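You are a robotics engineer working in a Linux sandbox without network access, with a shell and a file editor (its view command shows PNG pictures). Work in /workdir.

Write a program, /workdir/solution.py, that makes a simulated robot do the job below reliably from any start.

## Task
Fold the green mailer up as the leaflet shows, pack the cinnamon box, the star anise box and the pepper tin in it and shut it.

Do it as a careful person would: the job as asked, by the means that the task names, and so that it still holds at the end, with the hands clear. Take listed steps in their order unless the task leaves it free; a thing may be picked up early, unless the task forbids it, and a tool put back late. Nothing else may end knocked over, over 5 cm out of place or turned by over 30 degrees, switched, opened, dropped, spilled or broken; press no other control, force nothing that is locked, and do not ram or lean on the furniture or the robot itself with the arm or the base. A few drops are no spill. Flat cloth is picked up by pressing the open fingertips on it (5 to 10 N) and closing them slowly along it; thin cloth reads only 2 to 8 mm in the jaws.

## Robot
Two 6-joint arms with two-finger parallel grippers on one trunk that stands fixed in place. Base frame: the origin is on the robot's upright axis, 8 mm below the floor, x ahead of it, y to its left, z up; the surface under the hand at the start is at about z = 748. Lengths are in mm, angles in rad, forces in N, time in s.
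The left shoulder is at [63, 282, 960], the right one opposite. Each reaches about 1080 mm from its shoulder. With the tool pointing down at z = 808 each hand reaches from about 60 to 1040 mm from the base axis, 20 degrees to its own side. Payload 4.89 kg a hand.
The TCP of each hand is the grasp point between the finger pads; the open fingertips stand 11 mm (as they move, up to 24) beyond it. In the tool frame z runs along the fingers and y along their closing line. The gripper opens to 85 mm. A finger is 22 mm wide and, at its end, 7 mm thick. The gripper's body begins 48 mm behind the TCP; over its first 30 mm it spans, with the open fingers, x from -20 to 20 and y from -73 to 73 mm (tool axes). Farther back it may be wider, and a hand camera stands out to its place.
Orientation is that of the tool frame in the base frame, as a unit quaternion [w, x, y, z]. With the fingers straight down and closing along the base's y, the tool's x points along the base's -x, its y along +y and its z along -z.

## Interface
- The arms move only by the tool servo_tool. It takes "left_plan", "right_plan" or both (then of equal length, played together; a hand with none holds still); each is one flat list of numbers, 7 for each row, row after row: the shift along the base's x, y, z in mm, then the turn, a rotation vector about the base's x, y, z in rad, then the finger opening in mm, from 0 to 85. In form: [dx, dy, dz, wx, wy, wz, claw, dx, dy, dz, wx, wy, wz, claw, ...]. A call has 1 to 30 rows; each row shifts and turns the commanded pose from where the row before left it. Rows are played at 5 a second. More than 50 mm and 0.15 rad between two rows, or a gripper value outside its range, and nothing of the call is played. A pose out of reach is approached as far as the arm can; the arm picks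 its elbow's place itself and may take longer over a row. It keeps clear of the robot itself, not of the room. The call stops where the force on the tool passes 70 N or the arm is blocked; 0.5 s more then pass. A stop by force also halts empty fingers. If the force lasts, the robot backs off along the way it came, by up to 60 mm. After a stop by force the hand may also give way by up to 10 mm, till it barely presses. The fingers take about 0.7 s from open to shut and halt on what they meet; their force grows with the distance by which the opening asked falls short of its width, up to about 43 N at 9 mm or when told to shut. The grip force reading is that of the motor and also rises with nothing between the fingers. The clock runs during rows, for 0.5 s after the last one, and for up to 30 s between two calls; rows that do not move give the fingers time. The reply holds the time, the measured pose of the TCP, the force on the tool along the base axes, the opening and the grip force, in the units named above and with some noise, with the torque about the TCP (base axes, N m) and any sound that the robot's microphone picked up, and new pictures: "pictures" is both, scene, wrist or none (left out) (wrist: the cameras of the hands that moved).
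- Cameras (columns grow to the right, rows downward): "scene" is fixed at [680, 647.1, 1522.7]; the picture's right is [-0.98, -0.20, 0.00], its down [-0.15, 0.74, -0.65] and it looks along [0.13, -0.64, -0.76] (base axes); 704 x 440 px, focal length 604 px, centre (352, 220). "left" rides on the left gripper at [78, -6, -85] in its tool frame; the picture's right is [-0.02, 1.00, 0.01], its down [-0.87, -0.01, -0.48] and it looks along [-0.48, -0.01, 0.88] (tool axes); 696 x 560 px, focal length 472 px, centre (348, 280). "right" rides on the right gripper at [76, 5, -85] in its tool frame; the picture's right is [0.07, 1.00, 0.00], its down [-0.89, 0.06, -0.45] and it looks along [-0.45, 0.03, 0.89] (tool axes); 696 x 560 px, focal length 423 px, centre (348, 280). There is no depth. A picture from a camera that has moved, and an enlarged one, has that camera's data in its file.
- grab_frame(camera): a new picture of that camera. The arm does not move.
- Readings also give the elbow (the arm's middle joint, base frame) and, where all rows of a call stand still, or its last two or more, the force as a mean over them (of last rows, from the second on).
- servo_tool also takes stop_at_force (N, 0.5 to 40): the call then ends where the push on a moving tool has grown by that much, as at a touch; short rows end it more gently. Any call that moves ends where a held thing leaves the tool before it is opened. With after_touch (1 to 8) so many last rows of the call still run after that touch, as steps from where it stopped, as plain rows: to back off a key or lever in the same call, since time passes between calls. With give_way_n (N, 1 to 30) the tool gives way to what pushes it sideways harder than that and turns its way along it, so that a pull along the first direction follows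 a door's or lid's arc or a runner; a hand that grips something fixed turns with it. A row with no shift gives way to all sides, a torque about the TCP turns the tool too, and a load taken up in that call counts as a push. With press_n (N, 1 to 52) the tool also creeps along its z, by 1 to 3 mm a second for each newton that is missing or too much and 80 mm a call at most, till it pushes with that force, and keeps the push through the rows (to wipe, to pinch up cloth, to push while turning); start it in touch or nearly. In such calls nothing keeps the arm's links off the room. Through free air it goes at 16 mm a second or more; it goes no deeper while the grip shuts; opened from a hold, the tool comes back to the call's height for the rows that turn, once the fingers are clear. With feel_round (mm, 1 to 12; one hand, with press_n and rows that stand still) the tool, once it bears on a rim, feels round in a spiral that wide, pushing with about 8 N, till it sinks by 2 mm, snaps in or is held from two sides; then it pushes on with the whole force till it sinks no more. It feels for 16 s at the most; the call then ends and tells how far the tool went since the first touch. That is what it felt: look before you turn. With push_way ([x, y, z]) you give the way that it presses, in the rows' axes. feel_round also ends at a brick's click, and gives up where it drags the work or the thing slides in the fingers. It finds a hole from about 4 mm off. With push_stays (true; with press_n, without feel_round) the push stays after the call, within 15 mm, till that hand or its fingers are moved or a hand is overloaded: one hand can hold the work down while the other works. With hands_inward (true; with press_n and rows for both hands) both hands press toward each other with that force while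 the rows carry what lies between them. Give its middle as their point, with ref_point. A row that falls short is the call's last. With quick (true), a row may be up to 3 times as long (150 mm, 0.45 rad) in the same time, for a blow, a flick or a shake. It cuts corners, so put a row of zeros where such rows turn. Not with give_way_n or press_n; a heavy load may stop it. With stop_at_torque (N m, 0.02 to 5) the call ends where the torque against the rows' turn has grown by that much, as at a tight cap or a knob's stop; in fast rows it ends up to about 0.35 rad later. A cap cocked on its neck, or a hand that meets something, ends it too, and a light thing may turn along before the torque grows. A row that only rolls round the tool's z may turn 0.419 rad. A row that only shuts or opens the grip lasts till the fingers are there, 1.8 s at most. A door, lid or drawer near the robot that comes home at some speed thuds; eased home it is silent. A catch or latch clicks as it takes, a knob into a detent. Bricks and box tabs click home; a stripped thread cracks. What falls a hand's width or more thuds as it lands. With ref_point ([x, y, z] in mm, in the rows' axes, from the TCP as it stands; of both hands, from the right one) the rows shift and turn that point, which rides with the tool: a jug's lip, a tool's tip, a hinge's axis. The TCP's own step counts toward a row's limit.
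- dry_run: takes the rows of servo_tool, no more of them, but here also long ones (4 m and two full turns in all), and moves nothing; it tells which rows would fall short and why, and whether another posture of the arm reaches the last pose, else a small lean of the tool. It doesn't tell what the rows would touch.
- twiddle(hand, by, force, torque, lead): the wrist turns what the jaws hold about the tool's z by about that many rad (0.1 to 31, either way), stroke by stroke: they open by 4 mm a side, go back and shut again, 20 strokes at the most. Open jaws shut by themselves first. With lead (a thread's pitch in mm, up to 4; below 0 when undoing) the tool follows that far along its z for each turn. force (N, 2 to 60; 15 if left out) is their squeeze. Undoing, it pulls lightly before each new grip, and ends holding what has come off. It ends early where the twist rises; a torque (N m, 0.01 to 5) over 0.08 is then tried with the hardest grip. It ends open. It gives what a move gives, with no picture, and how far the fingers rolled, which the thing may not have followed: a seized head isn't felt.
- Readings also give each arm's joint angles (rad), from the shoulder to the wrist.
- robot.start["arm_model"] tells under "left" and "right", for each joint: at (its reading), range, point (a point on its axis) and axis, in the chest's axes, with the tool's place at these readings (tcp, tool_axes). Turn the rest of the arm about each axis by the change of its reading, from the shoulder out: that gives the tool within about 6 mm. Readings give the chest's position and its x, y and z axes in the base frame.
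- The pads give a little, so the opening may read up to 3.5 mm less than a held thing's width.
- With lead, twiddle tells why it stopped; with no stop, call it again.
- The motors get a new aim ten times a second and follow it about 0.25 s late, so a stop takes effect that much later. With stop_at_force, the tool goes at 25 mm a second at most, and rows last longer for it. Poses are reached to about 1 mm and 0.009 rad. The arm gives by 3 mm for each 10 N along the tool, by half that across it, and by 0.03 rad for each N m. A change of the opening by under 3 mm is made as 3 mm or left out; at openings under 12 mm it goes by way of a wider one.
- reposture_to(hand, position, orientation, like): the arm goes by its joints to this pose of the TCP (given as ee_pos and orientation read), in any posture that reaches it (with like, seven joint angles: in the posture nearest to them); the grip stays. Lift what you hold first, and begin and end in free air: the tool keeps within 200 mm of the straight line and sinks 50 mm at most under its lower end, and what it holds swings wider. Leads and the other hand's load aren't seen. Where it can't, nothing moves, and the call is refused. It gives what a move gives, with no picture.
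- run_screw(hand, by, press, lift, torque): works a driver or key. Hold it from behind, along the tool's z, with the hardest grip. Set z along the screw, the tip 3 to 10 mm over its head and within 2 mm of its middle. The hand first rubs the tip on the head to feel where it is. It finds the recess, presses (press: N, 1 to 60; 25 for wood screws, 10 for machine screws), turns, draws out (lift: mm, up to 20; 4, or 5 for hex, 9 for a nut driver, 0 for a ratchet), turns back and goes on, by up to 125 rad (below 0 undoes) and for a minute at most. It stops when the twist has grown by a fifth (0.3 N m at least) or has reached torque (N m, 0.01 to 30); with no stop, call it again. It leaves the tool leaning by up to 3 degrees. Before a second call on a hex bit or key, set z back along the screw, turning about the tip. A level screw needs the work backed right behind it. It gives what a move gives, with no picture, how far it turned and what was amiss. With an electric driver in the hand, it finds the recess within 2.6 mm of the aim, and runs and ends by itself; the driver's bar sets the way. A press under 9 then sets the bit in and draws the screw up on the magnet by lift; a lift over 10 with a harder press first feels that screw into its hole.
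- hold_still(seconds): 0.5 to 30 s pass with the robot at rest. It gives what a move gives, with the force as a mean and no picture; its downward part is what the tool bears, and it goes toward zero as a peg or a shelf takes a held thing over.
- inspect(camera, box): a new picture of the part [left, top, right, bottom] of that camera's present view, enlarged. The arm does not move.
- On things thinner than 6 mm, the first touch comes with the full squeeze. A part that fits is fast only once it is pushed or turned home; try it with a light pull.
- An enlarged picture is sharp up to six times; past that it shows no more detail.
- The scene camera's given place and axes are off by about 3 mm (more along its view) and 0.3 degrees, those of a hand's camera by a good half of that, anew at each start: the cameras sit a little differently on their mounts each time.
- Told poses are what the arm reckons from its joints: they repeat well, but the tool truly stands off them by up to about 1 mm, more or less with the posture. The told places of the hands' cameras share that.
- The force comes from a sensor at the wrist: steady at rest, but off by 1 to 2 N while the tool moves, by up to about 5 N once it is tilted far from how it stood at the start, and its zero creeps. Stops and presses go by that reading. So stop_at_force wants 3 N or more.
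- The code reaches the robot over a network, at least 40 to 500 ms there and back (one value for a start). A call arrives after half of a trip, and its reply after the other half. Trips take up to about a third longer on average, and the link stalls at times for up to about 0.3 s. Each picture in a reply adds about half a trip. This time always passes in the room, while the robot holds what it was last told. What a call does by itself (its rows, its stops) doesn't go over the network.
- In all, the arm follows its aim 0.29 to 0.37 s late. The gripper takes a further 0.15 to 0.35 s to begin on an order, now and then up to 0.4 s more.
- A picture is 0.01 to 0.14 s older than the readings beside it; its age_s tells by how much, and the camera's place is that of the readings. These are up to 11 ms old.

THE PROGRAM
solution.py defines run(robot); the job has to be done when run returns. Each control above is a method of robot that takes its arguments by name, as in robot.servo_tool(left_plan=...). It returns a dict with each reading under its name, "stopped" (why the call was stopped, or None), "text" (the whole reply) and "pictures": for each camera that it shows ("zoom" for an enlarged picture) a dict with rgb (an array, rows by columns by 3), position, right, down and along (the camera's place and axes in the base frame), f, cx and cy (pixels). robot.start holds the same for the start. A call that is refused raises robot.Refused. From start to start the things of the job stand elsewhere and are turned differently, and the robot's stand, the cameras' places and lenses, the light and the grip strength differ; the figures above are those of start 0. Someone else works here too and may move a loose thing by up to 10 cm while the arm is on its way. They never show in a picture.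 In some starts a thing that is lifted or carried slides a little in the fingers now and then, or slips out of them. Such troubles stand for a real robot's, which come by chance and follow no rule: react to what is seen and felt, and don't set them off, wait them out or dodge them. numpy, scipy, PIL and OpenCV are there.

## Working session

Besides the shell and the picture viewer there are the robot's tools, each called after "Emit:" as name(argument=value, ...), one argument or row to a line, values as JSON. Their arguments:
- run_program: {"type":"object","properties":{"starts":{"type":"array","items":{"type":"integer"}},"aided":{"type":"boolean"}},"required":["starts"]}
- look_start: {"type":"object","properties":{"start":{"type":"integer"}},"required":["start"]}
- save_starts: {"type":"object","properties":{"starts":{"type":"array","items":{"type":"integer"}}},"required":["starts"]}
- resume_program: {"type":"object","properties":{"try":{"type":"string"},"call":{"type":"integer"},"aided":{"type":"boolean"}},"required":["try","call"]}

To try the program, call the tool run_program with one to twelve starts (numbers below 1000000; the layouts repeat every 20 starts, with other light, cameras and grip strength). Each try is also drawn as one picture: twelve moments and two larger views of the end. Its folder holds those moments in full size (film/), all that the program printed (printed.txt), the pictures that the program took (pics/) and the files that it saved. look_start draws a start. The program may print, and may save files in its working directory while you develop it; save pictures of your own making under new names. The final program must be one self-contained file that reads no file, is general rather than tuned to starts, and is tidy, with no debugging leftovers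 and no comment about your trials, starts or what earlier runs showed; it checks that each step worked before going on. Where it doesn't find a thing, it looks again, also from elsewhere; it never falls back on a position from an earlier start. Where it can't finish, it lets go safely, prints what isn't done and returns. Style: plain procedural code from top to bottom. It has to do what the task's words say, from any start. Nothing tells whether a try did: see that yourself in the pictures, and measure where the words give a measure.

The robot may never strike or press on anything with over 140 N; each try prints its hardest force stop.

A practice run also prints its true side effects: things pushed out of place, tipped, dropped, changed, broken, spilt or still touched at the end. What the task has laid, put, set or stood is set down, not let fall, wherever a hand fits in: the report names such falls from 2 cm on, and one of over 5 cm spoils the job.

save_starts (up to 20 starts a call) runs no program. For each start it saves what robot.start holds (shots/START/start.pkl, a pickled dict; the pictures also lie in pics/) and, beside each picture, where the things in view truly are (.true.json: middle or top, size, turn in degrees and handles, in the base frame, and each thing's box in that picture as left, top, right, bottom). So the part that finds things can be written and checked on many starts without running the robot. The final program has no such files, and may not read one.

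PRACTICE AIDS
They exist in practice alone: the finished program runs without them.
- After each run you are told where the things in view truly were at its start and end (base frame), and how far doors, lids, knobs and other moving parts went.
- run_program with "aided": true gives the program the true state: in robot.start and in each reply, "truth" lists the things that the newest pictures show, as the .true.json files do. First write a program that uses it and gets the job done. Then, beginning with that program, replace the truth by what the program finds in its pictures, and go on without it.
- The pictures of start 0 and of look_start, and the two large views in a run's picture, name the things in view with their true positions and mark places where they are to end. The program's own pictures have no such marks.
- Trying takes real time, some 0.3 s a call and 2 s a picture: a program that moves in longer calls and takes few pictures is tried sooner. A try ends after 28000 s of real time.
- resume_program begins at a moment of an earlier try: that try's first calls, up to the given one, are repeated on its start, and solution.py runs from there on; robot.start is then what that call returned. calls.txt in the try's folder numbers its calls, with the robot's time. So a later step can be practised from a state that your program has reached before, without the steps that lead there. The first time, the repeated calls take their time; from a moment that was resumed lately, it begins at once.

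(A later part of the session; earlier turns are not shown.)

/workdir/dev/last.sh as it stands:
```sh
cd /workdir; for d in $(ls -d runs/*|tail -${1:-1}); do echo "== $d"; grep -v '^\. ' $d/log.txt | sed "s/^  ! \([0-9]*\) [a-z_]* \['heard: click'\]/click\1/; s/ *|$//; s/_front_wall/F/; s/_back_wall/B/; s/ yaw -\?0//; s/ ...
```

Emit:
run_program(
  starts=[57,7,8,11,12],
  aided=true,
)

```text
start 57: the program ran to its end; ended at 1151 s after 461 calls; force stops 0; side effects: none; picture: runs/047_start57/film.png
truly, at the start (base frame, mm): green mailer middle [760.0, 12.0, 734.0], turned -160.0 degrees; cinnamon box middle [926.0, 184.0, 742.0], turned 139.0 degrees; green mailer inside top [762.0, 8.0, 735.0], turned -160.0 degrees; star anise box middle [528.0, -204.0, 741.0], turned 165.0 degrees; pepper tin middle [840.0, 263.0, 742.0], turned 31.0 degrees; green mailer right inner wall middle [590.0, -49.0, 734.0], turned to -0.0 degrees (shut 90.0, open 0.0); green mailer right back ear middle [683.0, -102.0, 734.0], turned to 0.0 degrees (shut 90.0, open 0.0); green mailer right wall top middle [619.0, -38.0, 734.0], turned to -0.0 degrees (shut 90.0, open 0.0); green mailer right lid wing middle [722.0, -177.0, 734.0], turned to 0.0 degrees (shut 90.0, open 0.0); green mailer right front ear middle [628.0, 52.0, 734.0], turned to -0.0 degrees (shut 90.0, open 0.0); green mailer right outer wall middle [648.0, -28.0, 734.0], turned to -0.0 degrees (shut 90.0, open 0.0); green mailer front wall middle [732.0, 90.0, 734.0], turned to 0.0 degrees (shut 90.0, open 0.0); green mailer left front ear middle [837.0, 126.0, 734.0], turned to -0.0 degrees (shut 90.0, open 0.0); green mailer back wall middle [788.0, -67.0, 734.0], turned to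 -0.0 degrees (shut 90.0, open 0.0); green mailer lid middle [815.0, -144.0, 734.0], turned to -0.0 degrees (shut 90.0, open 0.0)
truly, at the end (base frame, mm): green mailer right wall top middle [708.0, -107.0, 789.0], turned to 93.2 degrees (shut 90.0, open 0.0); green mailer left wall top middle [711.0, 68.0, 789.0], turned to 93.1 degrees (shut 90.0, open 0.0); green mailer right lid wing middle [709.0, -98.0, 768.0], turned to 93.3 degrees (shut 90.0, open 0.0); green mailer right outer wall middle [708.0, -110.0, 762.0], turned to 89.5 degrees (shut 90.0, open 0.0); green mailer left lid wing middle [712.0, 58.0, 768.0], turned to 93.6 degrees (shut 90.0, open 0.0); green mailer left outer wall middle [711.0, 71.0, 762.0], turned to 89.5 degrees (shut 90.0, open 0.0); green mailer right inner wall middle [708.0, -103.0, 762.0], turned to 86.1 degrees (shut 90.0, open 0.0); green mailer left inner wall middle [711.0, 64.0, 762.0], turned to 86.2 degrees (shut 90.0, open 0.0); green mailer front wall middle [654.0, -19.0, 761.0], turned to 89.4 degrees (shut 90.0, open 0.0); green mailer tuck flap middle [657.0, -19.0, 762.0], turned to 88.7 degrees (shut 90.0, open 0.0); green mailer lid middle [710.0, -20.0, 788.0], turned to 90.9 degrees (shut 90.0, open 0.0); green mailer back wall middle [765.0, -21.0, 762.0], turned to 91.0 degrees (shut 90.0, open 0.0)
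truly, parts that move: green mailer right inner wall turns from 90 (shut) to 0 (open) degrees: -0 at the start, -0 to 100.3 on the way, 86.1 at the end; green mailer right back ear turns from 90 (shut) to 0 (open) degrees: 0 at the start, -57.8 to 172 on the way, 89.5 at the end; green mailer right wall top turns from 90 (shut) to 0 (open) degrees: -0 at the start, -0 to 98.2 on the way, 93.2 at the end; green mailer right lid wing turns from 90 (shut) to 0 (open) degrees: 0 at the start, -2 to 172 on the way, 93.3 at the end; green mailer right front ear turns from 90 (shut) to 0 (open) degrees: -0 at the start, -9.9 to 172 on the way, 89.5 at the end; green mailer right outer wall turns from 90 (shut) to 0 (open) degrees: -0 at the start, -1.6 to 90.7 on the way, 89.5 at the end; green mailer front wall turns from 90 (shut) to 0 (open) degrees: 0 at the start, 0 to 141.1 on the way, 89.4 at the end; green mailer left front ear turns from 90 (shut) to 0 (open) degrees: -0 at the start, -9.9 to 172 on the way, 89.5 at the end

start 7: the program ran to its end; ended at 949 s after 451 calls; force stops 0; side effects: none; picture: runs/047_start7/film.png
truly, at the start (base frame, mm): green mailer middle [437.0, 43.0, 745.0], turned -99.0 degrees; cinnamon box middle [435.0, 343.0, 753.0], turned 153.0 degrees; green mailer inside top [441.0, 43.0, 747.0], turned -99.0 degrees; star anise box middle [346.0, 267.0, 753.0], turned -74.0 degrees; pepper tin middle [390.0, -273.0, 753.0], turned -78.0 degrees; mailer leaflet middle [800.0, -100.0, 876.0], turned -99.0 degrees; green mailer right lid wing middle [589.0, -73.0, 745.0], turned to 0.0 degrees (shut 90.0, open 0.0); green mailer tuck flap middle [681.0, 4.0, 745.0], turned to -0.0 degrees (shut 90.0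, open 0.0); green mailer lid middle [603.0, 16.0, 745.0], turned to -0.0 degrees (shut 90.0, open 0.0); green mailer back wall middle [521.0, 30.0, 745.0], turned to -0.0 degrees (shut 90.0, open 0.0); green mailer right outer wall middle [419.0, -65.0, 745.0], turned to -0.0 degrees (shut 90.0, open 0.0); green mailer left lid wing middle [618.0, 106.0, 745.0], turned to 0.0 degrees (shut 90.0, open 0.0); green mailer left inner wall middle [465.0, 215.0, 745.0], turned to -0.0 degrees (shut 90.0, open 0.0)
truly, at the end (base frame, mm): green mailer left wall top middle [459.0, 98.0, 803.0], turned to 90.6 degrees (shut 90.0, open 0.0); green mailer right wall top middle [460.0, -57.0, 803.0], turned to 90.7 degrees (shut 90.0, open 0.0); green mailer left lid wing middle [460.0, 89.0, 780.0], turned to 92.5 degrees (shut 90.0, open 0.0); green mailer left outer wall middle [459.0, 101.0, 774.0], turned to 89.5 degrees (shut 90.0, open 0.0); green mailer right lid wing middle [461.0, -48.0, 780.0], turned to 92.4 degrees (shut 90.0, open 0.0); green mailer right outer wall middle [460.0, -60.0, 774.0], turned to 89.5 degrees (shut 90.0, open 0.0); green mailer left inner wall middle [459.0, 94.0, 775.0], turned to 88.6 degrees (shut 90.0, open 0.0); green mailer right inner wall middle [460.0, -53.0, 775.0], turned to 88.6 degrees (shut 90.0, open 0.0); green mailer lid middle [460.0, 20.0, 802.0], turned to 91.0 degrees (shut 90.0, open 0.0); green mailer tuck flap middle [406.0, 20.0, 774.0], turned to 88.6 degrees (shut 90.0, open 0.0); green mailer front wall middle [403.0, 20.0, 774.0], turned to 89.5 degrees (shut 90.0, open 0.0); green mailer back wall middle [515.0, 21.0, 774.0], turned to 90.9 degrees (shut 90.0, open 0.0); mailer leaflet middle [802.0,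 -100.0, 876.0], turned -99.0 degrees
truly, parts that move: green mailer right lid wing turns from 90 (shut) to 0 (open) degrees: 0 at the start, -0.4 to 172 on the way, 92.4 at the end; green mailer tuck flap turns from 90 (shut) to 0 (open) degrees: -0 at the start, -0.3 to 123.2 on the way, 88.6 at the end; green mailer lid turns from 90 (shut) to 0 (open) degrees: -0 at the start, -30.8 to 91 on the way, 91 at the end; green mailer back wall turns from 90 (shut) to 0 (open) degrees: -0 at the start, -0 to 155.6 on the way, 90.9 at the end; green mailer right outer wall turns from 90 (shut) to 0 (open) degrees: -0 at the start, -2.1 to 90.1 on the way, 89.5 at the end; green mailer left lid wing turns from 90 (shut) to 0 (open) degrees: 0 at the start, 0 to 172 on the way, 92.5 at the end; green mailer left inner wall turns from 90 (shut) to 0 (open) degrees: -0 at the start, -0 to 108.8 on the way, 88.6 at the end; green mailer left wall top turns from 90 (shut) to 0 (open) degrees: -0 at the start, -0.5 to 98.2 on the way, 90.6 at the end

start 8: the program ran to its end; ended at 1161 s after 446 calls; force stops 0; side effects: none; picture: runs/047_start8/film.png
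truly, at the start (base frame, mm): green mailer middle [646.0, 115.0, 749.0], turned -82.0 degrees; cinnamon box middle [637.0, -393.0, 756.0], turned 141.0 degrees; green mailer inside top [650.0, 115.0, 750.0], turned -82.0 degrees; star anise box middle [518.0, 273.0, 756.0], turned 108.0 degrees; pepper tin middle [653.0, 375.0, 756.0], turned 6.0 degrees; green mailer left inner wall middle [623.0, 284.0, 749.0], turned to -0.0 degrees (shut 90.0, open 0.0); green mailer left wall top middle [627.0, 255.0, 749.0], turned to -0.0 degrees (shut 90.0, open 0.0); green mailer right inner wall middle [668.0, -54.0, 749.0], turned to -0.0 degrees (shut 90.0, open 0.0); green mailer left outer wall middle [631.0, 225.0, 749.0], turned to -0.0 degrees (shut 90.0, open 0.0); green mailer left front ear middle [552.0, 209.0, 749.0], turned to -0.0 degrees (shut 90.0, open 0.0); green mailer right wall top middle [664.0, -25.0, 749.0], turned to -0.0 degrees (shut 90.0, open 0.0); green mailer left back ear middle [712.0, 230.0, 749.0], turned to 0.0 degrees (shut 90.0, open 0.0); green mailer right outer wall middle [661.0, 4.0, 749.0], turned to -0.0 degrees (shut 90.0, open 0.0); green mailer right front ear middle [579.0, 0.0, 749.0], turned to -0.0 degrees (shut 90.0, open 0.0); green mailer right back ear middle [740.0, 21.0, 749.0], turned to 0.0 degrees (shut 90.0, open 0.0); green mailer left lid wing middle [796.0, 228.0, 749.0], turned to 0.0 degrees (shut 90.0, open 0.0)
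truly, at the end (base frame, mm): green mailer right wall top middle [659.0, -63.0, 802.0], turned to 91.1 degrees (shut 90.0, open 0.0); green mailer left wall top middle [659.0, 100.0, 802.0], turned to 91.1 degrees (shut 90.0, open 0.0); green mailer right outer wall middle [659.0, -67.0, 776.0], turned to 89.5 degrees (shut 90.0, open 0.0); green mailer right lid wing middle [660.0, -53.0, 781.0], turned to 97.0 degrees (shut 90.0, open 0.0); green mailer right inner wall middle [659.0, -59.0, 776.0], turned to 88.1 degrees (shut 90.0, open 0.0); green mailer left outer wall middle [659.0, 103.0, 776.0], turned to 89.5 degrees (shut 90.0, open 0.0); green mailer left lid wing middle [660.0, 90.0, 781.0], turned to 93.7 degrees (shut 90.0, open 0.0); green mailer left inner wall middle [659.0, 96.0, 776.0], turned to 88.1 degrees (shut 90.0, open 0.0); green mailer lid middle [660.0, 18.0, 800.0], turned to 91.5 degrees (shut 90.0, open 0.0); green mailer front wall middle [603.0, 18.0, 775.0], turned to 89.6 degrees (shut 90.0, open 0.0); green mailer tuck flap middle [606.0, 18.0, 774.0], turned to 88.0 degrees (shut 90.0, open 0.0); green mailer back wall middle [714.0, 18.0, 776.0], turned to 90.9 degrees (shut 90.0, open 0.0)
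truly, parts that move: green mailer left inner wall turns from 90 (shut) to 0 (open) degrees: -0 at the start, -0 to 109.4 on the way, 88.1 at the end; green mailer left wall top turns from 90 (shut) to 0 (open) degrees: -0 at the start, -0.5 to 97.7 on the way, 91.1 at the end; green mailer right inner wall turns from 90 (shut) to 0 (open) degrees: -0 at the start, -0 to 109.3 on the way, 88.1 at the end; green mailer left outer wall turns from 90 (shut) to 0 (open) degrees: -0 at the start, -0.1 to 90.9 on the way, 89.5 at the end; green mailer left front ear turns from 90 (shut) to 0 (open) degrees: -0 at the start, -10.7 to 172 on the way, 89.5 at the end; green mailer right wall top turns from 90 (shut) to 0 (open) degrees: -0 at the start, -0 to 98 on the way, 91.1 at the end; green mailer left back ear turns from 90 (shut) to 0 (open) degrees: 0 at the start, -62.8 to 172 on the way, 89.5 at the end; green mailer right outer wall turns from 90 (shut) to 0 (open) degrees: -0 at the start, -2.3 to 90 on the way, 89.5 at the end

start 11: the program ran to its end; ended at 1127 s after 480 calls; force stops 0; side effects: none; picture: runs/047_start11/film.png
truly, at the start (base frame, mm): green mailer middle [440.0, -52.0, 732.0], turned -59.0 degrees; cinnamon box middle [357.0, 254.0, 739.0], turned -132.0 degrees; green mailer inside top [444.0, -49.0, 734.0], turned -59.0 degrees; star anise box middle [428.0, 377.0, 739.0], turned 49.0 degrees; pepper tin middle [329.0, -224.0, 739.0], turned -160.0 degrees; green mailer right back ear middle [566.0, -105.0, 732.0], turned to 0.0 degrees (shut 90.0, open 0.0); green mailer right wall top middle [517.0, -178.0, 732.0], turned to -0.0 degrees (shut 90.0, open 0.0); green mailer right inner wall middle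 [532.0, -203.0, 732.0], turned to -0.0 degrees (shut 90.0, open 0.0); green mailer right lid wing middle [630.0, -53.0, 732.0], turned to 0.0 degrees (shut 90.0, open 0.0); green mailer right outer wall middle [501.0, -153.0, 732.0], turned to -0.0 degrees (shut 90.0, open 0.0); green mailer back wall middle [510.0, -9.0, 732.0], turned to -0.0 degrees (shut 90.0, open 0.0); green mailer lid middle [578.0, 32.0, 732.0], turned to -0.0 degrees (shut 90.0, open 0.0); green mailer right front ear middle [429.0, -188.0, 732.0], turned to -0.0 degrees (shut 90.0, open 0.0); mailer leaflet middle [822.0, 28.0, 863.0], turned -95.0 degrees; green mailer tuck flap middle [644.0, 71.0, 732.0], turned to -0.0 degrees (shut 90.0, open 0.0); green mailer left lid wing middle [527.0, 117.0, 732.0], turned to 0.0 degrees (shut 90.0, open 0.0)
truly, at the end (base frame, mm): green mailer right wall top middle [461.0, -109.0, 785.0], turned to 94.1 degrees (shut 90.0, open 0.0); green mailer left wall top middle [465.0, 66.0, 785.0], turned to 94.0 degrees (shut 90.0, open 0.0); green mailer left lid wing middle [465.0, 57.0, 765.0], turned to 95.0 degrees (shut 90.0, open 0.0); green mailer right lid wing middle [462.0, -99.0, 765.0], turned to 95.3 degrees (shut 90.0, open 0.0); green mailer right outer wall middle [461.0, -113.0, 759.0], turned to 89.5 degrees (shut 90.0, open 0.0); green mailer left outer wall middle [465.0, 70.0, 759.0], turned to 89.5 degrees (shut 90.0, open 0.0); green mailer left inner wall middle [465.0, 63.0, 759.0], turned to 85.2 degrees (shut 90.0, open 0.0); green mailer right inner wall middle [461.0, -105.0, 759.0], turned to 85.1 degrees (shut 90.0, open 0.0); green mailer lid middle [463.0, -21.0, 784.0], turned to 90.7 degrees (shut 90.0, open 0.0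); green mailer tuck flap middle [411.0, -20.0, 759.0], turned to 88.9 degrees (shut 90.0, open 0.0); green mailer front wall middle [408.0, -20.0, 759.0], turned to 89.3 degrees (shut 90.0, open 0.0); green mailer back wall middle [517.0, -22.0, 759.0], turned to 91.2 degrees (shut 90.0, open 0.0)
truly, parts that move: green mailer right back ear turns from 90 (shut) to 0 (open) degrees: 0 at the start, -61.6 to 172 on the way, 89.5 at the end; green mailer right wall top turns from 90 (shut) to 0 (open) degrees: -0 at the start, -0 to 98.9 on the way, 94.1 at the end; green mailer right inner wall turns from 90 (shut) to 0 (open) degrees: -0 at the start, -0 to 100.1 on the way, 85.1 at the end; green mailer right lid wing turns from 90 (shut) to 0 (open) degrees: 0 at the start, -4.7 to 172 on the way, 95.3 at the end; green mailer right outer wall turns from 90 (shut) to 0 (open) degrees: -0 at the start, -2.2 to 91.2 on the way, 89.5 at the end; green mailer back wall turns from 90 (shut) to 0 (open) degrees: -0 at the start, -0 to 156.7 on the way, 91.2 at the end; green mailer lid turns from 90 (shut) to 0 (open) degrees: -0 at the start, -38 to 90.7 on the way, 90.7 at the end; green mailer right front ear turns from 90 (shut) to 0 (open) degrees: -0 at the start, -12.4 to 172 on the way, 89.5 at the end

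start 12: the program ran to its end; ended at 984 s after 449 calls; force stops 0; side effects: none; picture: runs/047_start12/film.png
truly, at the start (base frame, mm): green mailer middle [597.0, -12.0, 735.0], turned -131.0 degrees; cinnamon box middle [779.0, 248.0, 742.0], turned 108.0 degrees; green mailer inside top [601.0, -15.0, 737.0], turned -131.0 degrees; star anise box middle [678.0, 238.0, 743.0], turned 147.0 degrees; pepper tin middle [512.0, -266.0, 744.0], turned -155.0 degrees; green mailer left front ear middle [608.0, 123.0, 735.0], turned to -0.0 degrees (shut 90.0, open 0.0); green mailer left inner wall middle [717.0, 125.0, 735.0], turned to -0.0 degrees (shut 90.0, open 0.0); green mailer left wall top middle [696.0, 101.0, 735.0], turned to -0.0 degrees (shut 90.0, open 0.0); green mailer left outer wall middle [675.0, 77.0, 735.0], turned to -0.0 degrees (shut 90.0, open 0.0); green mailer front wall middle [536.0, 42.0, 735.0], turned to 0.0 degrees (shut 90.0, open 0.0); green mailer right lid wing middle [656.0, -194.0, 735.0], turned to 0.0 degrees (shut 90.0, open 0.0); green mailer right back ear middle [587.0, -147.0, 735.0], turned to 0.0 degrees (shut 90.0, open 0.0); mailer leaflet middle [919.0, -205.0, 867.0], turned -105.0 degrees; green mailer tuck flap middle [778.0, -169.0, 735.0], turned to -0.0 degrees (shut 90.0, open 0.0); green mailer lid middle [720.0, -119.0, 735.0], turned to -0.0 degrees (shut 90.0, open 0.0); green mailer left back ear middle [730.0, 17.0, 735.0], turned to 0.0 degrees (shut 90.0, open 0.0)
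truly, at the end (base frame, mm): green mailer right wall top middle [573.0, -101.0, 793.0], turned to 85.9 degrees (shut 90.0, open 0.0); green mailer left wall top middle [579.0, 71.0, 793.0], turned to 85.7 degrees (shut 90.0, open 0.0); green mailer right lid wing middle [574.0, -92.0, 770.0], turned to 91.7 degrees (shut 90.0, open 0.0); green mailer right outer wall middle [572.0, -104.0, 764.0], turned to 89.5 degrees (shut 90.0, open 0.0); green mailer left lid wing middle [580.0, 62.0, 770.0], turned to 92.0 degrees (shut 90.0, open 0.0); green mailer right inner wall middle [573.0, -97.0, 766.0], turned to 93.4 degrees (shut 90.0, open 0.0); green mailer left outer wall middle [579.0, 75.0, 764.0], turned to 89.5 degrees (shut 90.0, open 0.0); green mailer left inner wall middle [579.0, 68.0, 766.0], turned to 93.5 degrees (shut 90.0, open 0.0); green mailer lid middle [576.0, -15.0, 791.0], turned to 91.5 degrees (shut 90.0, open 0.0); green mailer front wall middle [522.0, -13.0, 764.0], turned to 89.5 degrees (shut 90.0, open 0.0); green mailer tuck flap middle [525.0, -13.0, 763.0], turned to 88.0 degrees (shut 90.0, open 0.0); green mailer back wall middle [629.0, -17.0, 764.0], turned to 90.9 degrees (shut 90.0, open 0.0)
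truly, parts that move: green mailer left front ear turns from 90 (shut) to 0 (open) degrees: -0 at the start, -12.9 to 172 on the way, 89.5 at the end; green mailer left inner wall turns from 90 (shut) to 0 (open) degrees: -0 at the start, -0 to 110.1 on the way, 93.5 at the end; green mailer left wall top turns from 90 (shut) to 0 (open) degrees: -0 at the start, -0.5 to 94.7 on the way, 85.7 at the end; green mailer left outer wall turns from 90 (shut) to 0 (open) degrees: -0 at the start, -0.1 to 90.4 on the way, 89.5 at the end; green mailer front wall turns from 90 (shut) to 0 (open) degrees: 0 at the start, 0 to 142.6 on the way, 89.5 at the end; green mailer right lid wing turns from 90 (shut) to 0 (open) degrees: 0 at the start, -7.6 to 172 on the way, 91.7 at the end; green mailer right back ear turns from 90 (shut) to 0 (open) degrees: 0 at the start, -61 to 172 on the way, 89.5 at the end; green mailer tuck flap turns from 90 (shut) to 0 (open) degrees: -0 at the start, -0 to 119.6 on the way, 88 at the end
```

```bash
cd /workdir; sh dev/last.sh 5
```

```text
== runs/047_start11
prepare @0  | site 431 -20 abH [91.3 54.9 53.1] off [ 0.3  0.4 -0.4 -1.5];priseF @67 fw=29;creaseB @91 fw=46 bw=28;raise_lid @110 bw=44;make_room @121 fw=51;standB @136 bw=157 l=-16 lbe=-37 rbe=-34 |bw 84/157 l -4/-16 lbe -25/-37;standF @150 fw=85 bw=91;fold_ears 1 @163 bw=79 rbe=96 rfe=94;fold_ears -1 @181 lbe=96 lfe=94;prise_side -1 @198 liw=24;raise_side -1 @215 low=42;click255;roll_side -1 @233 fw=90 bw=91 lbe=89 lfe=89 low=90 liw=85 lwt=94;prise_side 1 @263 riw=25;raise_side 1 @280 row=42 | err -2 0 0 ;click315;roll_side 1 @298 rbe=90 row=90 rfe=90 riw=84 rwt=95;pack star @327  | lies 45 20 10 aim 44 20;pack pepp @347  | lies -45 26 10 aim -48 26;pack cinn @367  | lies -1 4 10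 aim -2 4;fold_wing 1 @387 l=3 rlw=34 |l -16/3 rlw 70/34;fold_wing 1 AGAIN @401 rlw=95 |l -16/-1;fold_flap @415 tf=54;fold_wing -1 @432 llw=53;fold_wing -1 AGAIN @446 l=-4 llw=95;shut_lid @460 l=91 tf=89;end t=1126;
== runs/047_start12
prepare @0  | site 567 -20 abH [89.6 53.5 57.2] off [ 0.6 -0.  -0.9 -0.9];priseF @59 fw=29;creaseB @85 fw=46 bw=27;raise_lid @105 bw=45;make_room @117;standB @132 fw=14 bw=156 l=-17 lbe=-37 rbe=-34 |fw 51/14 bw 83/156 l -4/-17;standF @147 fw=85 bw=91;fold_ears 1 @161 bw=80 rbe=95 rfe=93;fold_ears -1 @178 bw=74 lbe=95 lfe=93;prise_side -1 @195 liw=24;raise_side -1 @213 low=43;click253;roll_side -1 @231 fw=90 bw=91 low=90 lbe=90 liw=84 lwt=95;prise_side 1 @261 riw=21;raise_side 1 @278 row=43;click317;roll_side 1 @296 rbe=89 row=90 riw=85 rwt=94;pack star @325  | lies 43 19 11 yaw 1 aim 43 19;pack pepp @345  | lies -45 22 12 aim -46 22;pack cinn @365  | lies 1 3 10 aim 1 4;fold_wing 1 @385 l=-2 rlw=92;fold_flap @399 liw=94 lwt=86 riw=93 rwt=86 tf=49;fold_wing -1 @416 llw=92;shut_lid @430 l=92 tf=88;end t=984;
== runs/047_start57
prepare @0  | site 700 -20 abH [90.8 55.5 55.4] off [ 0.3  0.  -0.1 -0.8];priseF @60 fw=30;creaseB @93 fw=47 bw=27;raise_lid @113 bw=45;make_room @125;standB @140 bw=157 l=-35 lbe=-34 rbe=-32 |bw 87/157 l -7/-35;standF @156 fw=84 bw=92 l=-15;fold_ears 1 @170 bw=79 rbe=97 rfe=94;fold_ears -1 @188 bw=72 lbe=97 lfe=94;prise_side -1 @205 liw=22;raise_side -1 @223 low=40;click259;roll_side -1 @241 fw=90 bw=92 low=90 lbe=89 lfe=89 liw=85 lwt=94;prise_side 1 @271 riw=25;raise_side 1 @289 row=42;click325;roll_side 1 @307 rbe=89 row=88 rfe=89 riw=84 rwt=95;pack star @337  | lies 45 24 10 yaw -1 aim 45 23;pack pepp @357  | lies -45 27 11 aim -45 24;pack cinn @377  | lies 2 4 11 aim 3 4;fold_wing 1 @397 l=-1 rlw=93;fold_flap @411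 tf=53;fold_wing -1 @428 llw=94;shut_lid @442 l=91 tf=89;end t=1150;
== runs/047_start7
prepare @0  | site 441 20 abH [80.7 55.7 57.5] off [ 0.2  0.2 -0.4 -1.5];priseF @47 fw=26;creaseB @72 fw=46 bw=16;raise_lid @91 bw=45;make_room @102;standB @106 bw=156 l=-14 lbe=-35 rbe=-32 |bw 86/156;standF @120 fw=86 bw=91 lfe=-6 rfe=-6;fold_ears 1 @133 bw=79 rbe=95 rfe=93;fold_ears -1 @150 bw=74 lbe=95 lfe=93;prise_side -1 @167 liw=25;raise_side -1 @184 low=42;click223;roll_side -1 @202 bw=91 low=90 lbe=89 liw=85 lwt=94;prise_side 1 @231 riw=24;raise_side 1 @249 row=42;click288;roll_side 1 @267 rbe=90 row=90 riw=85 rwt=94;pack star @296  | lies 40 24 11 yaw 2 aim 40 24;pack pepp @316  | lies -42 29 11 aim -43 27;pack cinn @336  | lies 1 5 11 aim 0 4;fold_wing 1 @386 l=-0 rlw=92
  MOVED 402 star 482 -5 756 > 484 -19 756 rel -27 80 89;fold_flap @400 tf=52;fold_wing -1 @418 llw=93;shut_lid @432 l=90 tf=89;end t=949;
== runs/047_start8
prepare @0  | site 651 20 abH [84.9 56.1 52.9] off [ 0.4  0.1 -0.3 -0.6];priseF @34 fw=25;creaseB @66 fw=47 bw=27;raise_lid @86 bw=45;make_room @98;standB @113 bw=155 l=-33 lbe=-35 rbe=-32 |bw 86/155 l -8/-33;standF @128 fw=84 bw=91 l=-15 | err 0 -2 -0 ;fold_ears 1 @142 bw=79 rbe=97 rfe=95;fold_ears -1 @160 bw=68 lbe=97 lfe=94;prise_side -1 @177 liw=24;raise_side -1 @195 low=40;click234;roll_side -1 @213 fw=90 bw=92 low=89 lbe=90 lfe=90 liw=85 lwt=94;prise_side 1 @242 riw=23;raise_side 1 @260 row=43;click299;roll_side 1 @278 rbe=90 row=90 rfe=90 riw=88 rwt=91 | err 0 -2 0 ;pack star @307  | lies 43 25 10 aim 42 25;pack pepp @327  | err 1 -2 0  lies -41 26 10 aim -42 25;pack cinn @347  | err 0 -2 0  lies 1 5 10 aim 3 4;fold_wing 1 @367 l=-1 rlw=51 |rlw 67/51;fold_wing 1 AGAIN @382 rlw=97;fold_flap @396 tf=54;fold_wing -1 @413 llw=94;shut_lid @427 l=92 tf=88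 | err -1 -2 -0 ;end t=1160;
```

```bash
cd /workdir && ls -la src dev && wc -l src/*.py && cat src/a_head.py src/b_motion.py
```

```text
dev:
total 9932
drwxr-xr-x 2 agent agent    4096 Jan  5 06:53 .
drwxr-xr-x 8 agent agent    4096 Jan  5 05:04 ..
-rw-r--r-- 1 agent agent    1384 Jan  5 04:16 armcheck.py
-rw-r--r-- 1 agent agent     794 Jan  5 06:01 build.py
-rw-r--r-- 1 agent agent    1256 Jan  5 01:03 e1.py
-rw-r--r-- 1 agent agent     135 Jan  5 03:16 e10.py
-rw-r--r-- 1 agent agent     181 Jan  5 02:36 e11.py
-rw-r--r-- 1 agent agent     374 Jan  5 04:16 e12.py
-rw-r--r-- 1 agent agent     239 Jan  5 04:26 e13.py
-rw-r--r-- 1 agent agent    1539 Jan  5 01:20 e2.py
-rw-r--r-- 1 agent agent     953 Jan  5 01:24 e3.py
-rw-r--r-- 1 agent agent    2183 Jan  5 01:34 e4.py
-rw-r--r-- 1 agent agent    1637 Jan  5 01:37 e5.py
-rw-r--r-- 1 agent agent    1112 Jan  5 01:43 e6.py
-rw-r--r-- 1 agent agent    1758 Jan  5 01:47 e7.py
-rw-r--r-- 1 agent agent    1019 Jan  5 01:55 e8.py
-rw-r--r-- 1 agent agent     145 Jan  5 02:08 e9.py
-rw-r--r-- 1 agent agent    5638 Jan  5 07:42 hook.py
-rw-r--r-- 1 agent agent    3583 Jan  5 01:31 kin.py
-rw-r--r-- 1 agent agent 1958797 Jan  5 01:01 l.png
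-rw-r--r-- 1 agent agent     292 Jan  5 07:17 last.sh
-rw-r--r-- 1 agent agent    1562 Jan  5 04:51 layouts.py
-rw-r--r-- 1 agent agent     231 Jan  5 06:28 lg.sh
-rw-r--r-- 1 agent agent    6032 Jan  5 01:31 lib0.py
-rw-r--r-- 1 agent agent   11922 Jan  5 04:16 lib1.py
-rw-r--r-- 1 agent agent 3905299 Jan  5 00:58 m0.png
-rw-r--r-- 1 agent agent 3834289 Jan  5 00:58 m1.png
-rw-r--r-- 1 agent agent     650 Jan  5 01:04 mont.py
-rw-r--r-- 1 agent agent    1733 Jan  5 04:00 off.py
-rw-r--r-- 1 agent agent    1554 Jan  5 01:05 rect.py
-rw-r--r-- 1 agent agent     619 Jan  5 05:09 rep.py
-rw-r--r-- 1 agent agent    3205 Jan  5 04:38 s_lid.py
-rw-r--r-- 1 agent agent    1816 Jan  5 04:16 s_pack.py
-rw-r--r-- 1 agent agent    3731 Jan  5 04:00 s_sides.py
-rw-r--r-- 1 agent agent    2334 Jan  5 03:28 s_walls.py
-rw-r--r-- 1 agent agent    4674 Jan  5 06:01 smoke.py
-rw-r--r-- 1 agent agent     796 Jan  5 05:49 snaps.py
-rw-r--r-- 1 agent agent     328 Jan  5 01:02 truth.py
-rw-r--r-- 1 agent agent  286562 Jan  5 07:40 v.png
-rw-r--r-- 1 agent agent    1074 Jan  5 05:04 vt1.py
-rw-r--r-- 1 agent agent    1655 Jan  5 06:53 vt2.py

src:
total 76
drwxr-xr-x 2 agent agent  4096 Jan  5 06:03 .
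drwxr-xr-x 8 agent agent  4096 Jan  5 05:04 ..
-rw-r--r-- 1 agent agent  5299 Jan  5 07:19 a_head.py
-rw-r--r-- 1 agent agent  7586 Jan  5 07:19 b_motion.py
-rw-r--r-- 1 agent agent 11803 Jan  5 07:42 c_vision.py
-rw-r--r-- 1 agent agent  5787 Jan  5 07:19 d_place.py
-rw-r--r-- 1 agent agent  9005 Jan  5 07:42 e_spices.py
-rw-r--r-- 1 agent agent 14473 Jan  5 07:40 f_fold.py
-rw-r--r-- 1 agent agent  3092 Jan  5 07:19 g_run.py
  133 src/a_head.py
  175 src/b_motion.py
  231 src/c_vision.py
  117 src/d_place.py
  196 src/e_spices.py
  321 src/f_fold.py
   66 src/g_run.py
 1239 total
"""Folds the green mailer as its leaflet shows, packs the three spices in it and shuts it.

Most places are given in the mailer's frame: its origin lies on the table under the middle of the
base, X points to the right, Y toward the lid and Z up. The base is 2a long and 2b wide, the walls
are H high. A side s is 1 for right and -1 for left. Lengths are in mm, angles in degrees.
A pose is (TCP position, tool axes, opening) in the robot's base frame.
"""
import re

import cv2
import numpy as np
from scipy.spatial.transform import Rotation

X, Y, Z = np.eye(3)
SIDES = {1: 'right', -1: 'left'}
HINGES = ['front wall', 'back wall', 'lid', 'tuck flap'] + [
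    f'{side} {part}' for side in SIDES.values()
    for part in ('front ear', 'back ear', 'outer wall', 'wall top', 'inner wall', 'lid wing')]
ANISE, TIN, CINNAMON = 'star anise box', 'pepper tin', 'cinnamon box'
LOOKS = {ANISE: ('red', 52, 40), TIN: ('bright', 46, 46), CINNAMON: ('yellow', 75, 30)}
FINGERTIPS = np.array([[x * i, y * j, z] for x, y, z in ((11, 6.5, 0), (6.5, 12.5, -7))
                       for i in (1, -1) for j in (1, -1)])

link = {}    # the robot, its last reply and what it has heard
aim = {}     # the commanded pose of each hand
box = {}     # the mailer's place, sizes and hinge angles, and the hand cameras' mounting errors
site = {}    # where the mailer is to stand while it is folded
spices = {}  # the place and size of each spice


# ---------------------------------------------------------------- geometry

def unit(v):
    return np.asarray(v, float) / np.linalg.norm(v)


def cs(angle):
    return np.cos(np.radians(angle)), np.sin(np.radians(angle))


def toward(s, angle):
    """The direction that rises by an angle from pointing out to a side."""
    return cs(angle)[0] * s * X + cs(angle)[1] * Z


def rot(axis, angle):
    return cv2.Rodrigues(axis * np.radians(angle))[0]


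def wrap(angle, period=360):
    return (angle + period / 2) % period - period / 2


def on_side(s, **angles):
    return {f"{SIDES[s]} {part.replace('_', ' ')}": angle for part, angle in angles.items()}


def sizes():
    return box['a'], box['b'], box['H']


def frame(thing):
    return np.array([thing['x'], thing['y'], thing['z']]), rot(Z, thing['yaw'])


def to_base(points, thing):
    origin, axes = frame(thing)
    return origin + np.asarray(points, float) @ axes.T


def from_base(points, thing):
    origin, axes = frame(thing)
    return (points - origin) @ axes


def panels(a, b, H):
    """The flat blank: name, parent, outward direction, distance of the hinge, outline."""
    wall, lid, flap, wing = a - 3.6, a - 11, a - 16.5, H - 9.5
    y1 = b + H
    y2 = y1 + 2 * b - 3.5
    y3 = y2 + H - 6
    x1, x2, x3 = a + H, a + H + 7.3, a + 2 * H + 5.2

    def across(half):
        return half + [(-x, y) for x, y in half[::-1]]

    def along(half):
        return half + [(x, -y) for x, y in half[::-1]]

    ear = np.array([(wall, b + 2), (wall + b - 5, b + 2), (wall + b - 5, y1 - 17),
                    (wall + 24, y1 - 3.5), (wall, y1 - 2)])
    result = [('base', None, Y, 0, across([(a, -b), (a, b)])),
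              ('front wall', 'base', -Y, b, across([(wall, -b), (wall, -y1)])),
              ('back wall', 'base', Y, b, across([(wall, b), (wall, y1)])),
              ('lid', 'back wall', Y, y1, across([(lid, y1), (lid, y2)])),
              ('tuck flap', 'lid', Y, y2, across([(flap, y2), (flap, y3 - 20), (flap - 20, y3)]))]
    for s, side in SIDES.items():
        for part, parent, hinge, outline in (
                ('front ear', 'front wall', wall, ear * [1, -1]),
                ('back ear', 'back wall', wall, ear),
                ('lid wing', 'lid', lid, [(lid, y1), (lid + 8, y1 + 15), (lid + 20, y1 + 28),
                                          (lid + wing, y1 + wing), (lid + wing, y2 - 23), (lid, y2 - 6)]),
                ('outer wall', 'base', a, along([(a, b + 1.3), (x1, b + 1.3)])),
                ('wall top', f'{side} outer wall', x1, along([(x1, b - 2.7), (x2, b - 2.7)])),
                ('inner wall', f'{side} wall top', x2, along([(x2, b - 2.7), (x3, b - 6)]))):
            result.append((f'{side} {part}', parent, s * X, hinge, np.multiply(outline, [s, 1])))
    return result


def mailer_faces(mailer):
    """The outlines of the card's panels in the base frame, folded by the hinge angles."""
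    origin, axes = frame(mailer)
    placed, faces = {None: (origin + 1.5 * Z, axes)}, []
    for name, parent, out, distance, outline in panels(mailer['a'], mailer['b'], mailer['H']):
        origin, axes = placed[parent]
        folded = axes @ rot(np.array([out[1], -out[0], 0]), mailer.get(name, 0))
        placed[name] = origin + (axes - folded) @ out * distance, folded
        faces.append(placed[name][0] + outline @ folded[:, :2].T)
    return faces


def carton_faces(carton):
    half = [carton['length'] / 2, carton['width'] / 2, carton['height']]
    corners = to_base([np.multiply((x, y, z), half) for z in (0, 1)
                       for x, y in ((1, 1), (1, -1), (-1, -1), (-1, 1))], carton)
    return [corners[4:]] + [corners[[i, (i + 1) % 4, (i + 1) % 4 + 4, i + 4]] for i in range(4)]


def tin_faces(tin):
    c, n = cs(np.arange(0, 360, 15))
    return [to_base(np.c_[c, n, 0 * c] * tin['width'] / 2 + tin['height'] * Z, tin)]


# ---------------------------------------------------------------- moving

def call(control, **arguments):
    reply = link['reply'] = getattr(link['robot'], control)(**arguments)
    link['clicks'] += len(re.findall(r'heard:.*click', reply['text']))
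    return reply


def reading(s, name):
    return np.array(link['reply'][f'{SIDES[s]}_{name}'], float)


def measured(s):
    axes = Rotation.from_quat(np.roll(reading(s, 'orientation'), -1)).as_matrix()
    return reading(s, 'ee_pos'), axes, float(np.clip(reading(s, 'gripper_width'), 0, 85))


def force(s):
    return reading(s, 'ft_force') @ frame(box)[1]


def finger_length(opening):
    """How far the fingertips stand beyond the TCP."""
    return np.sqrt(57.5 ** 2 - (opening / 2 - 5.5) ** 2) - 33


def fingertips(s):
    position, axes, opening = measured(s)
    return from_base(position + axes[:, 2] * finger_length(opening), box)


def stretch(s, place):
    """How far a place lies, seen from above, from an arm's shoulder."""
    return np.hypot(place[0] - 63, place[1] + s * 282)


def tool(s, out, back, camera):
    """Tool axes of a hand that leans outward and backward, its camera outside (0) or in front (-90)."""
    z = -unit([s * np.tan(np.radians(out)), np.tan(np.radians(back)), 1])
    c, n = cs(camera)
    x = Rotation.align_vectors([z], [-Z])[0].apply([s * c, n, 0])
    return np.column_stack([x, np.cross(z, x), z])


def at(tips, axes, opening=0, thing=box):
    """The pose that puts the middle between the fingertips at a place in a thing's frame."""
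    axes = frame(thing)[1] @ axes
    return to_base(tips, thing) - axes[:, 2] * finger_length(opening), axes, opening


def viewing(s, target, distance, camera=-90, out=0, back=25):
    """The pose from which a hand's camera looks at a point of the base frame; far points are seen aslant."""
    axes = rot(Z, -90) @ tool(s, out, back - np.interp(target[0], [450, 900], [0, 30]), camera)
    return target - axes @ ([77, 0, -85] + distance * np.array([-0.47, 0, 0.88])), axes, 85


def shifted(s, shift):
    return aim[s][0] + frame(box)[1] @ shift, aim[s][1], aim[s][2]


def opened(s, opening):
    return aim[s][0], aim[s][1], opening


def extent(axes, direction):
    """How far the shut fingertips reach in a direction."""
    return (FINGERTIPS @ (direction @ axes)).max()


def behind(hinge, flat, upright, angle, radius, axes):
    """The pose in which the shut fingertips touch the back of a panel folded by an angle."""
    c, n = cs(angle)
    way = c * upright - n * flat
    tips = hinge + radius * (c * flat + n * upright) - way * (1.5 + extent(axes, way))
    tips[2] = max(tips[2], 1.5 + extent(axes, -Z))
    return at(tips, axes)


def move(ways, step=45, wait=0, carrying=False, **options):
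    """Takes one hand or both through their poses, in rows of at most step mm, then waits some rows.
    Gives False where an awaited touch or the loss of a carried thing has cut the way short."""
    ways = {s: way if isinstance(way, list) else [way] for s, way in ways.items()}
    rows, last = [], {s: aim[s] for s in ways}
    for leg in range(max(map(len, ways.values()))):
        goal = {s: way[min(leg, len(way) - 1)] for s, way in ways.items()}
        change = {s: np.r_[goal[s][0] - last[s][0], Rotation.from_matrix(goal[s][1] @ last[s][1].T).as_rotvec()]
                  for s in ways}
        count = 1 + int(max(max(np.linalg.norm(c[:3]) / step, np.linalg.norm(c[3:]) / 0.14) for c in change.values()))
        rows += [(leg, {s: [*change[s] / count, goal[s][2]] for s in ways})] * count
        last = goal
    rows += [(leg, {s: [0] * 6 + [last[s][2]] for s in ways})] * wait
    for first in range(0, len(rows), 30):
        part = rows[first:first + 30]
        reply = call('servo_tool', **{f'{SIDES[s]}_plan': [float(v) for _, row in part for v in row[s]] for s in ways},
                     **options)
        stopped = reply['stopped']
        if not stopped and 'out of reach' not in reply['text']:
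            continue
        remaining = {s: [aim[s]] for s in SIDES}
        for s in SIDES:
            aim[s] = measured(s)[:2] + (last.get(s, aim[s])[2],)
        if stopped and 'left the tool' in stopped:
            if carrying:
                return False
            leg = part[:int(re.search(r'row (\d+)', stopped + ' row 30')[1])][-1][0]
            remaining.update({s: way[min(leg, len(way) - 1):] for s, way in ways.items()})
            return move(remaining, step, wait, **options)
        if stopped and 'stop_at_force' in options:
            return False
        if stopped or max(np.linalg.norm(aim[s][0] - last[s][0]) for s in ways) > 20:
            raise RuntimeError(stopped or 'a pose is out of reach')
        return True
    aim.update(last)
    return True


def snapshots(sides):
    return [picture for s in sides for picture in pictures_of(link['robot'].grab_frame(camera=SIDES[s]))]


def press(places, newtons):
    """Presses fingertips on the flat card; places holds (x, y, tool axes, opening) for each hand."""
    move({s: at([x, y, 9 + extent(axes, -Z)], axes, opening) for s, (x, y, axes, opening) in places.items()},
         step=25, wait=2)
    unloaded = {s: force(s)[2] for s in places}
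    depth = dict.fromkeys(places, min(12, 5 + newtons / 4))
    for _ in range(5):
        move({s: shifted(s, -depth[s] * Z) for s in places}, step=2, wait=2)
        missing = {s: newtons + unloaded[s] - force(s)[2] for s in places}
        if max(missing.values()) < 3:
            return
        depth = {s: np.clip(missing[s] / 2.8, 0, 10) for s in places}
    if max(missing.values()) > newtons / 2:
        raise RuntimeError('the fingers found nothing to press on')


def prise(s, hinge, out, length, axes, newtons, angle):
    """Lifts a flat panel by pushing on its cut edge while the other hand holds the card against that."""
    def edge(fold, radius, lower=3):
        c, n = cs(fold)
        return at(hinge + (radius * c + 1.5 * n + 11) * out + (radius * n - 1.5 * c - lower) * Z, axes)

    move({s: at(hinge + (length + 17) * out + 6 * Z, axes)}, step=25, wait=2)
    unloaded = force(s)
    move({s: [edge(0, length + 6, -1.2), edge(0, length + 1, -1.2), edge(0, length + 1)]}, step=1.5)
    depth, more = 0, 4
    for _ in range(6):
        depth += more
        move({s: edge(0, length - depth), -s: shifted(-s, 0.8 * more * out)}, step=2, wait=2)
        missing = newtons - (force(s) - unloaded) @ out
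        if missing < 2:
            break
        more = min(4, missing / 3.5)
    move({s: [edge(fold, length - depth + 3 * cs(fold)[1]) for fold in np.linspace(0, angle, 9)[1:]]}, step=4, wait=2)
    move({s: [edge(angle, length + 8), edge(angle - 10, length + 18)], -s: shifted(-s, -0.8 * depth * out)}, step=6)


def withdraw():
    """Sets down and lets go of whatever is held, and draws both hands back as far as they will go."""
    for s in SIDES:
        aim[s] = measured(s)[:2] + (aim[s][2],)
        try:
            if reading(s, 'gripper_width') > aim[s][2] + 1.2 > 20:
                move({s: shifted(s, -fingertips(s)[2] * Z)}, step=5, stop_at_force=4)
            if fingertips(s)[2] < 2 * box['H'] + 2 * box['b']:
                move({s: opened(s, min(measured(s)[2] + 12, 85))}, wait=3)
                move({s: (aim[s][0] - 70 * aim[s][1][:, 2], *aim[s][1:])}, step=10)
        except (RuntimeError, link['robot'].Refused) as trouble:
            print(f'Trouble in drawing the {SIDES[s]} hand back: {trouble}')


def rise(sides, height):
    move({s: shifted(s, max(height - fingertips(s)[2], 0) * Z) for s in sides}, step=15)
```

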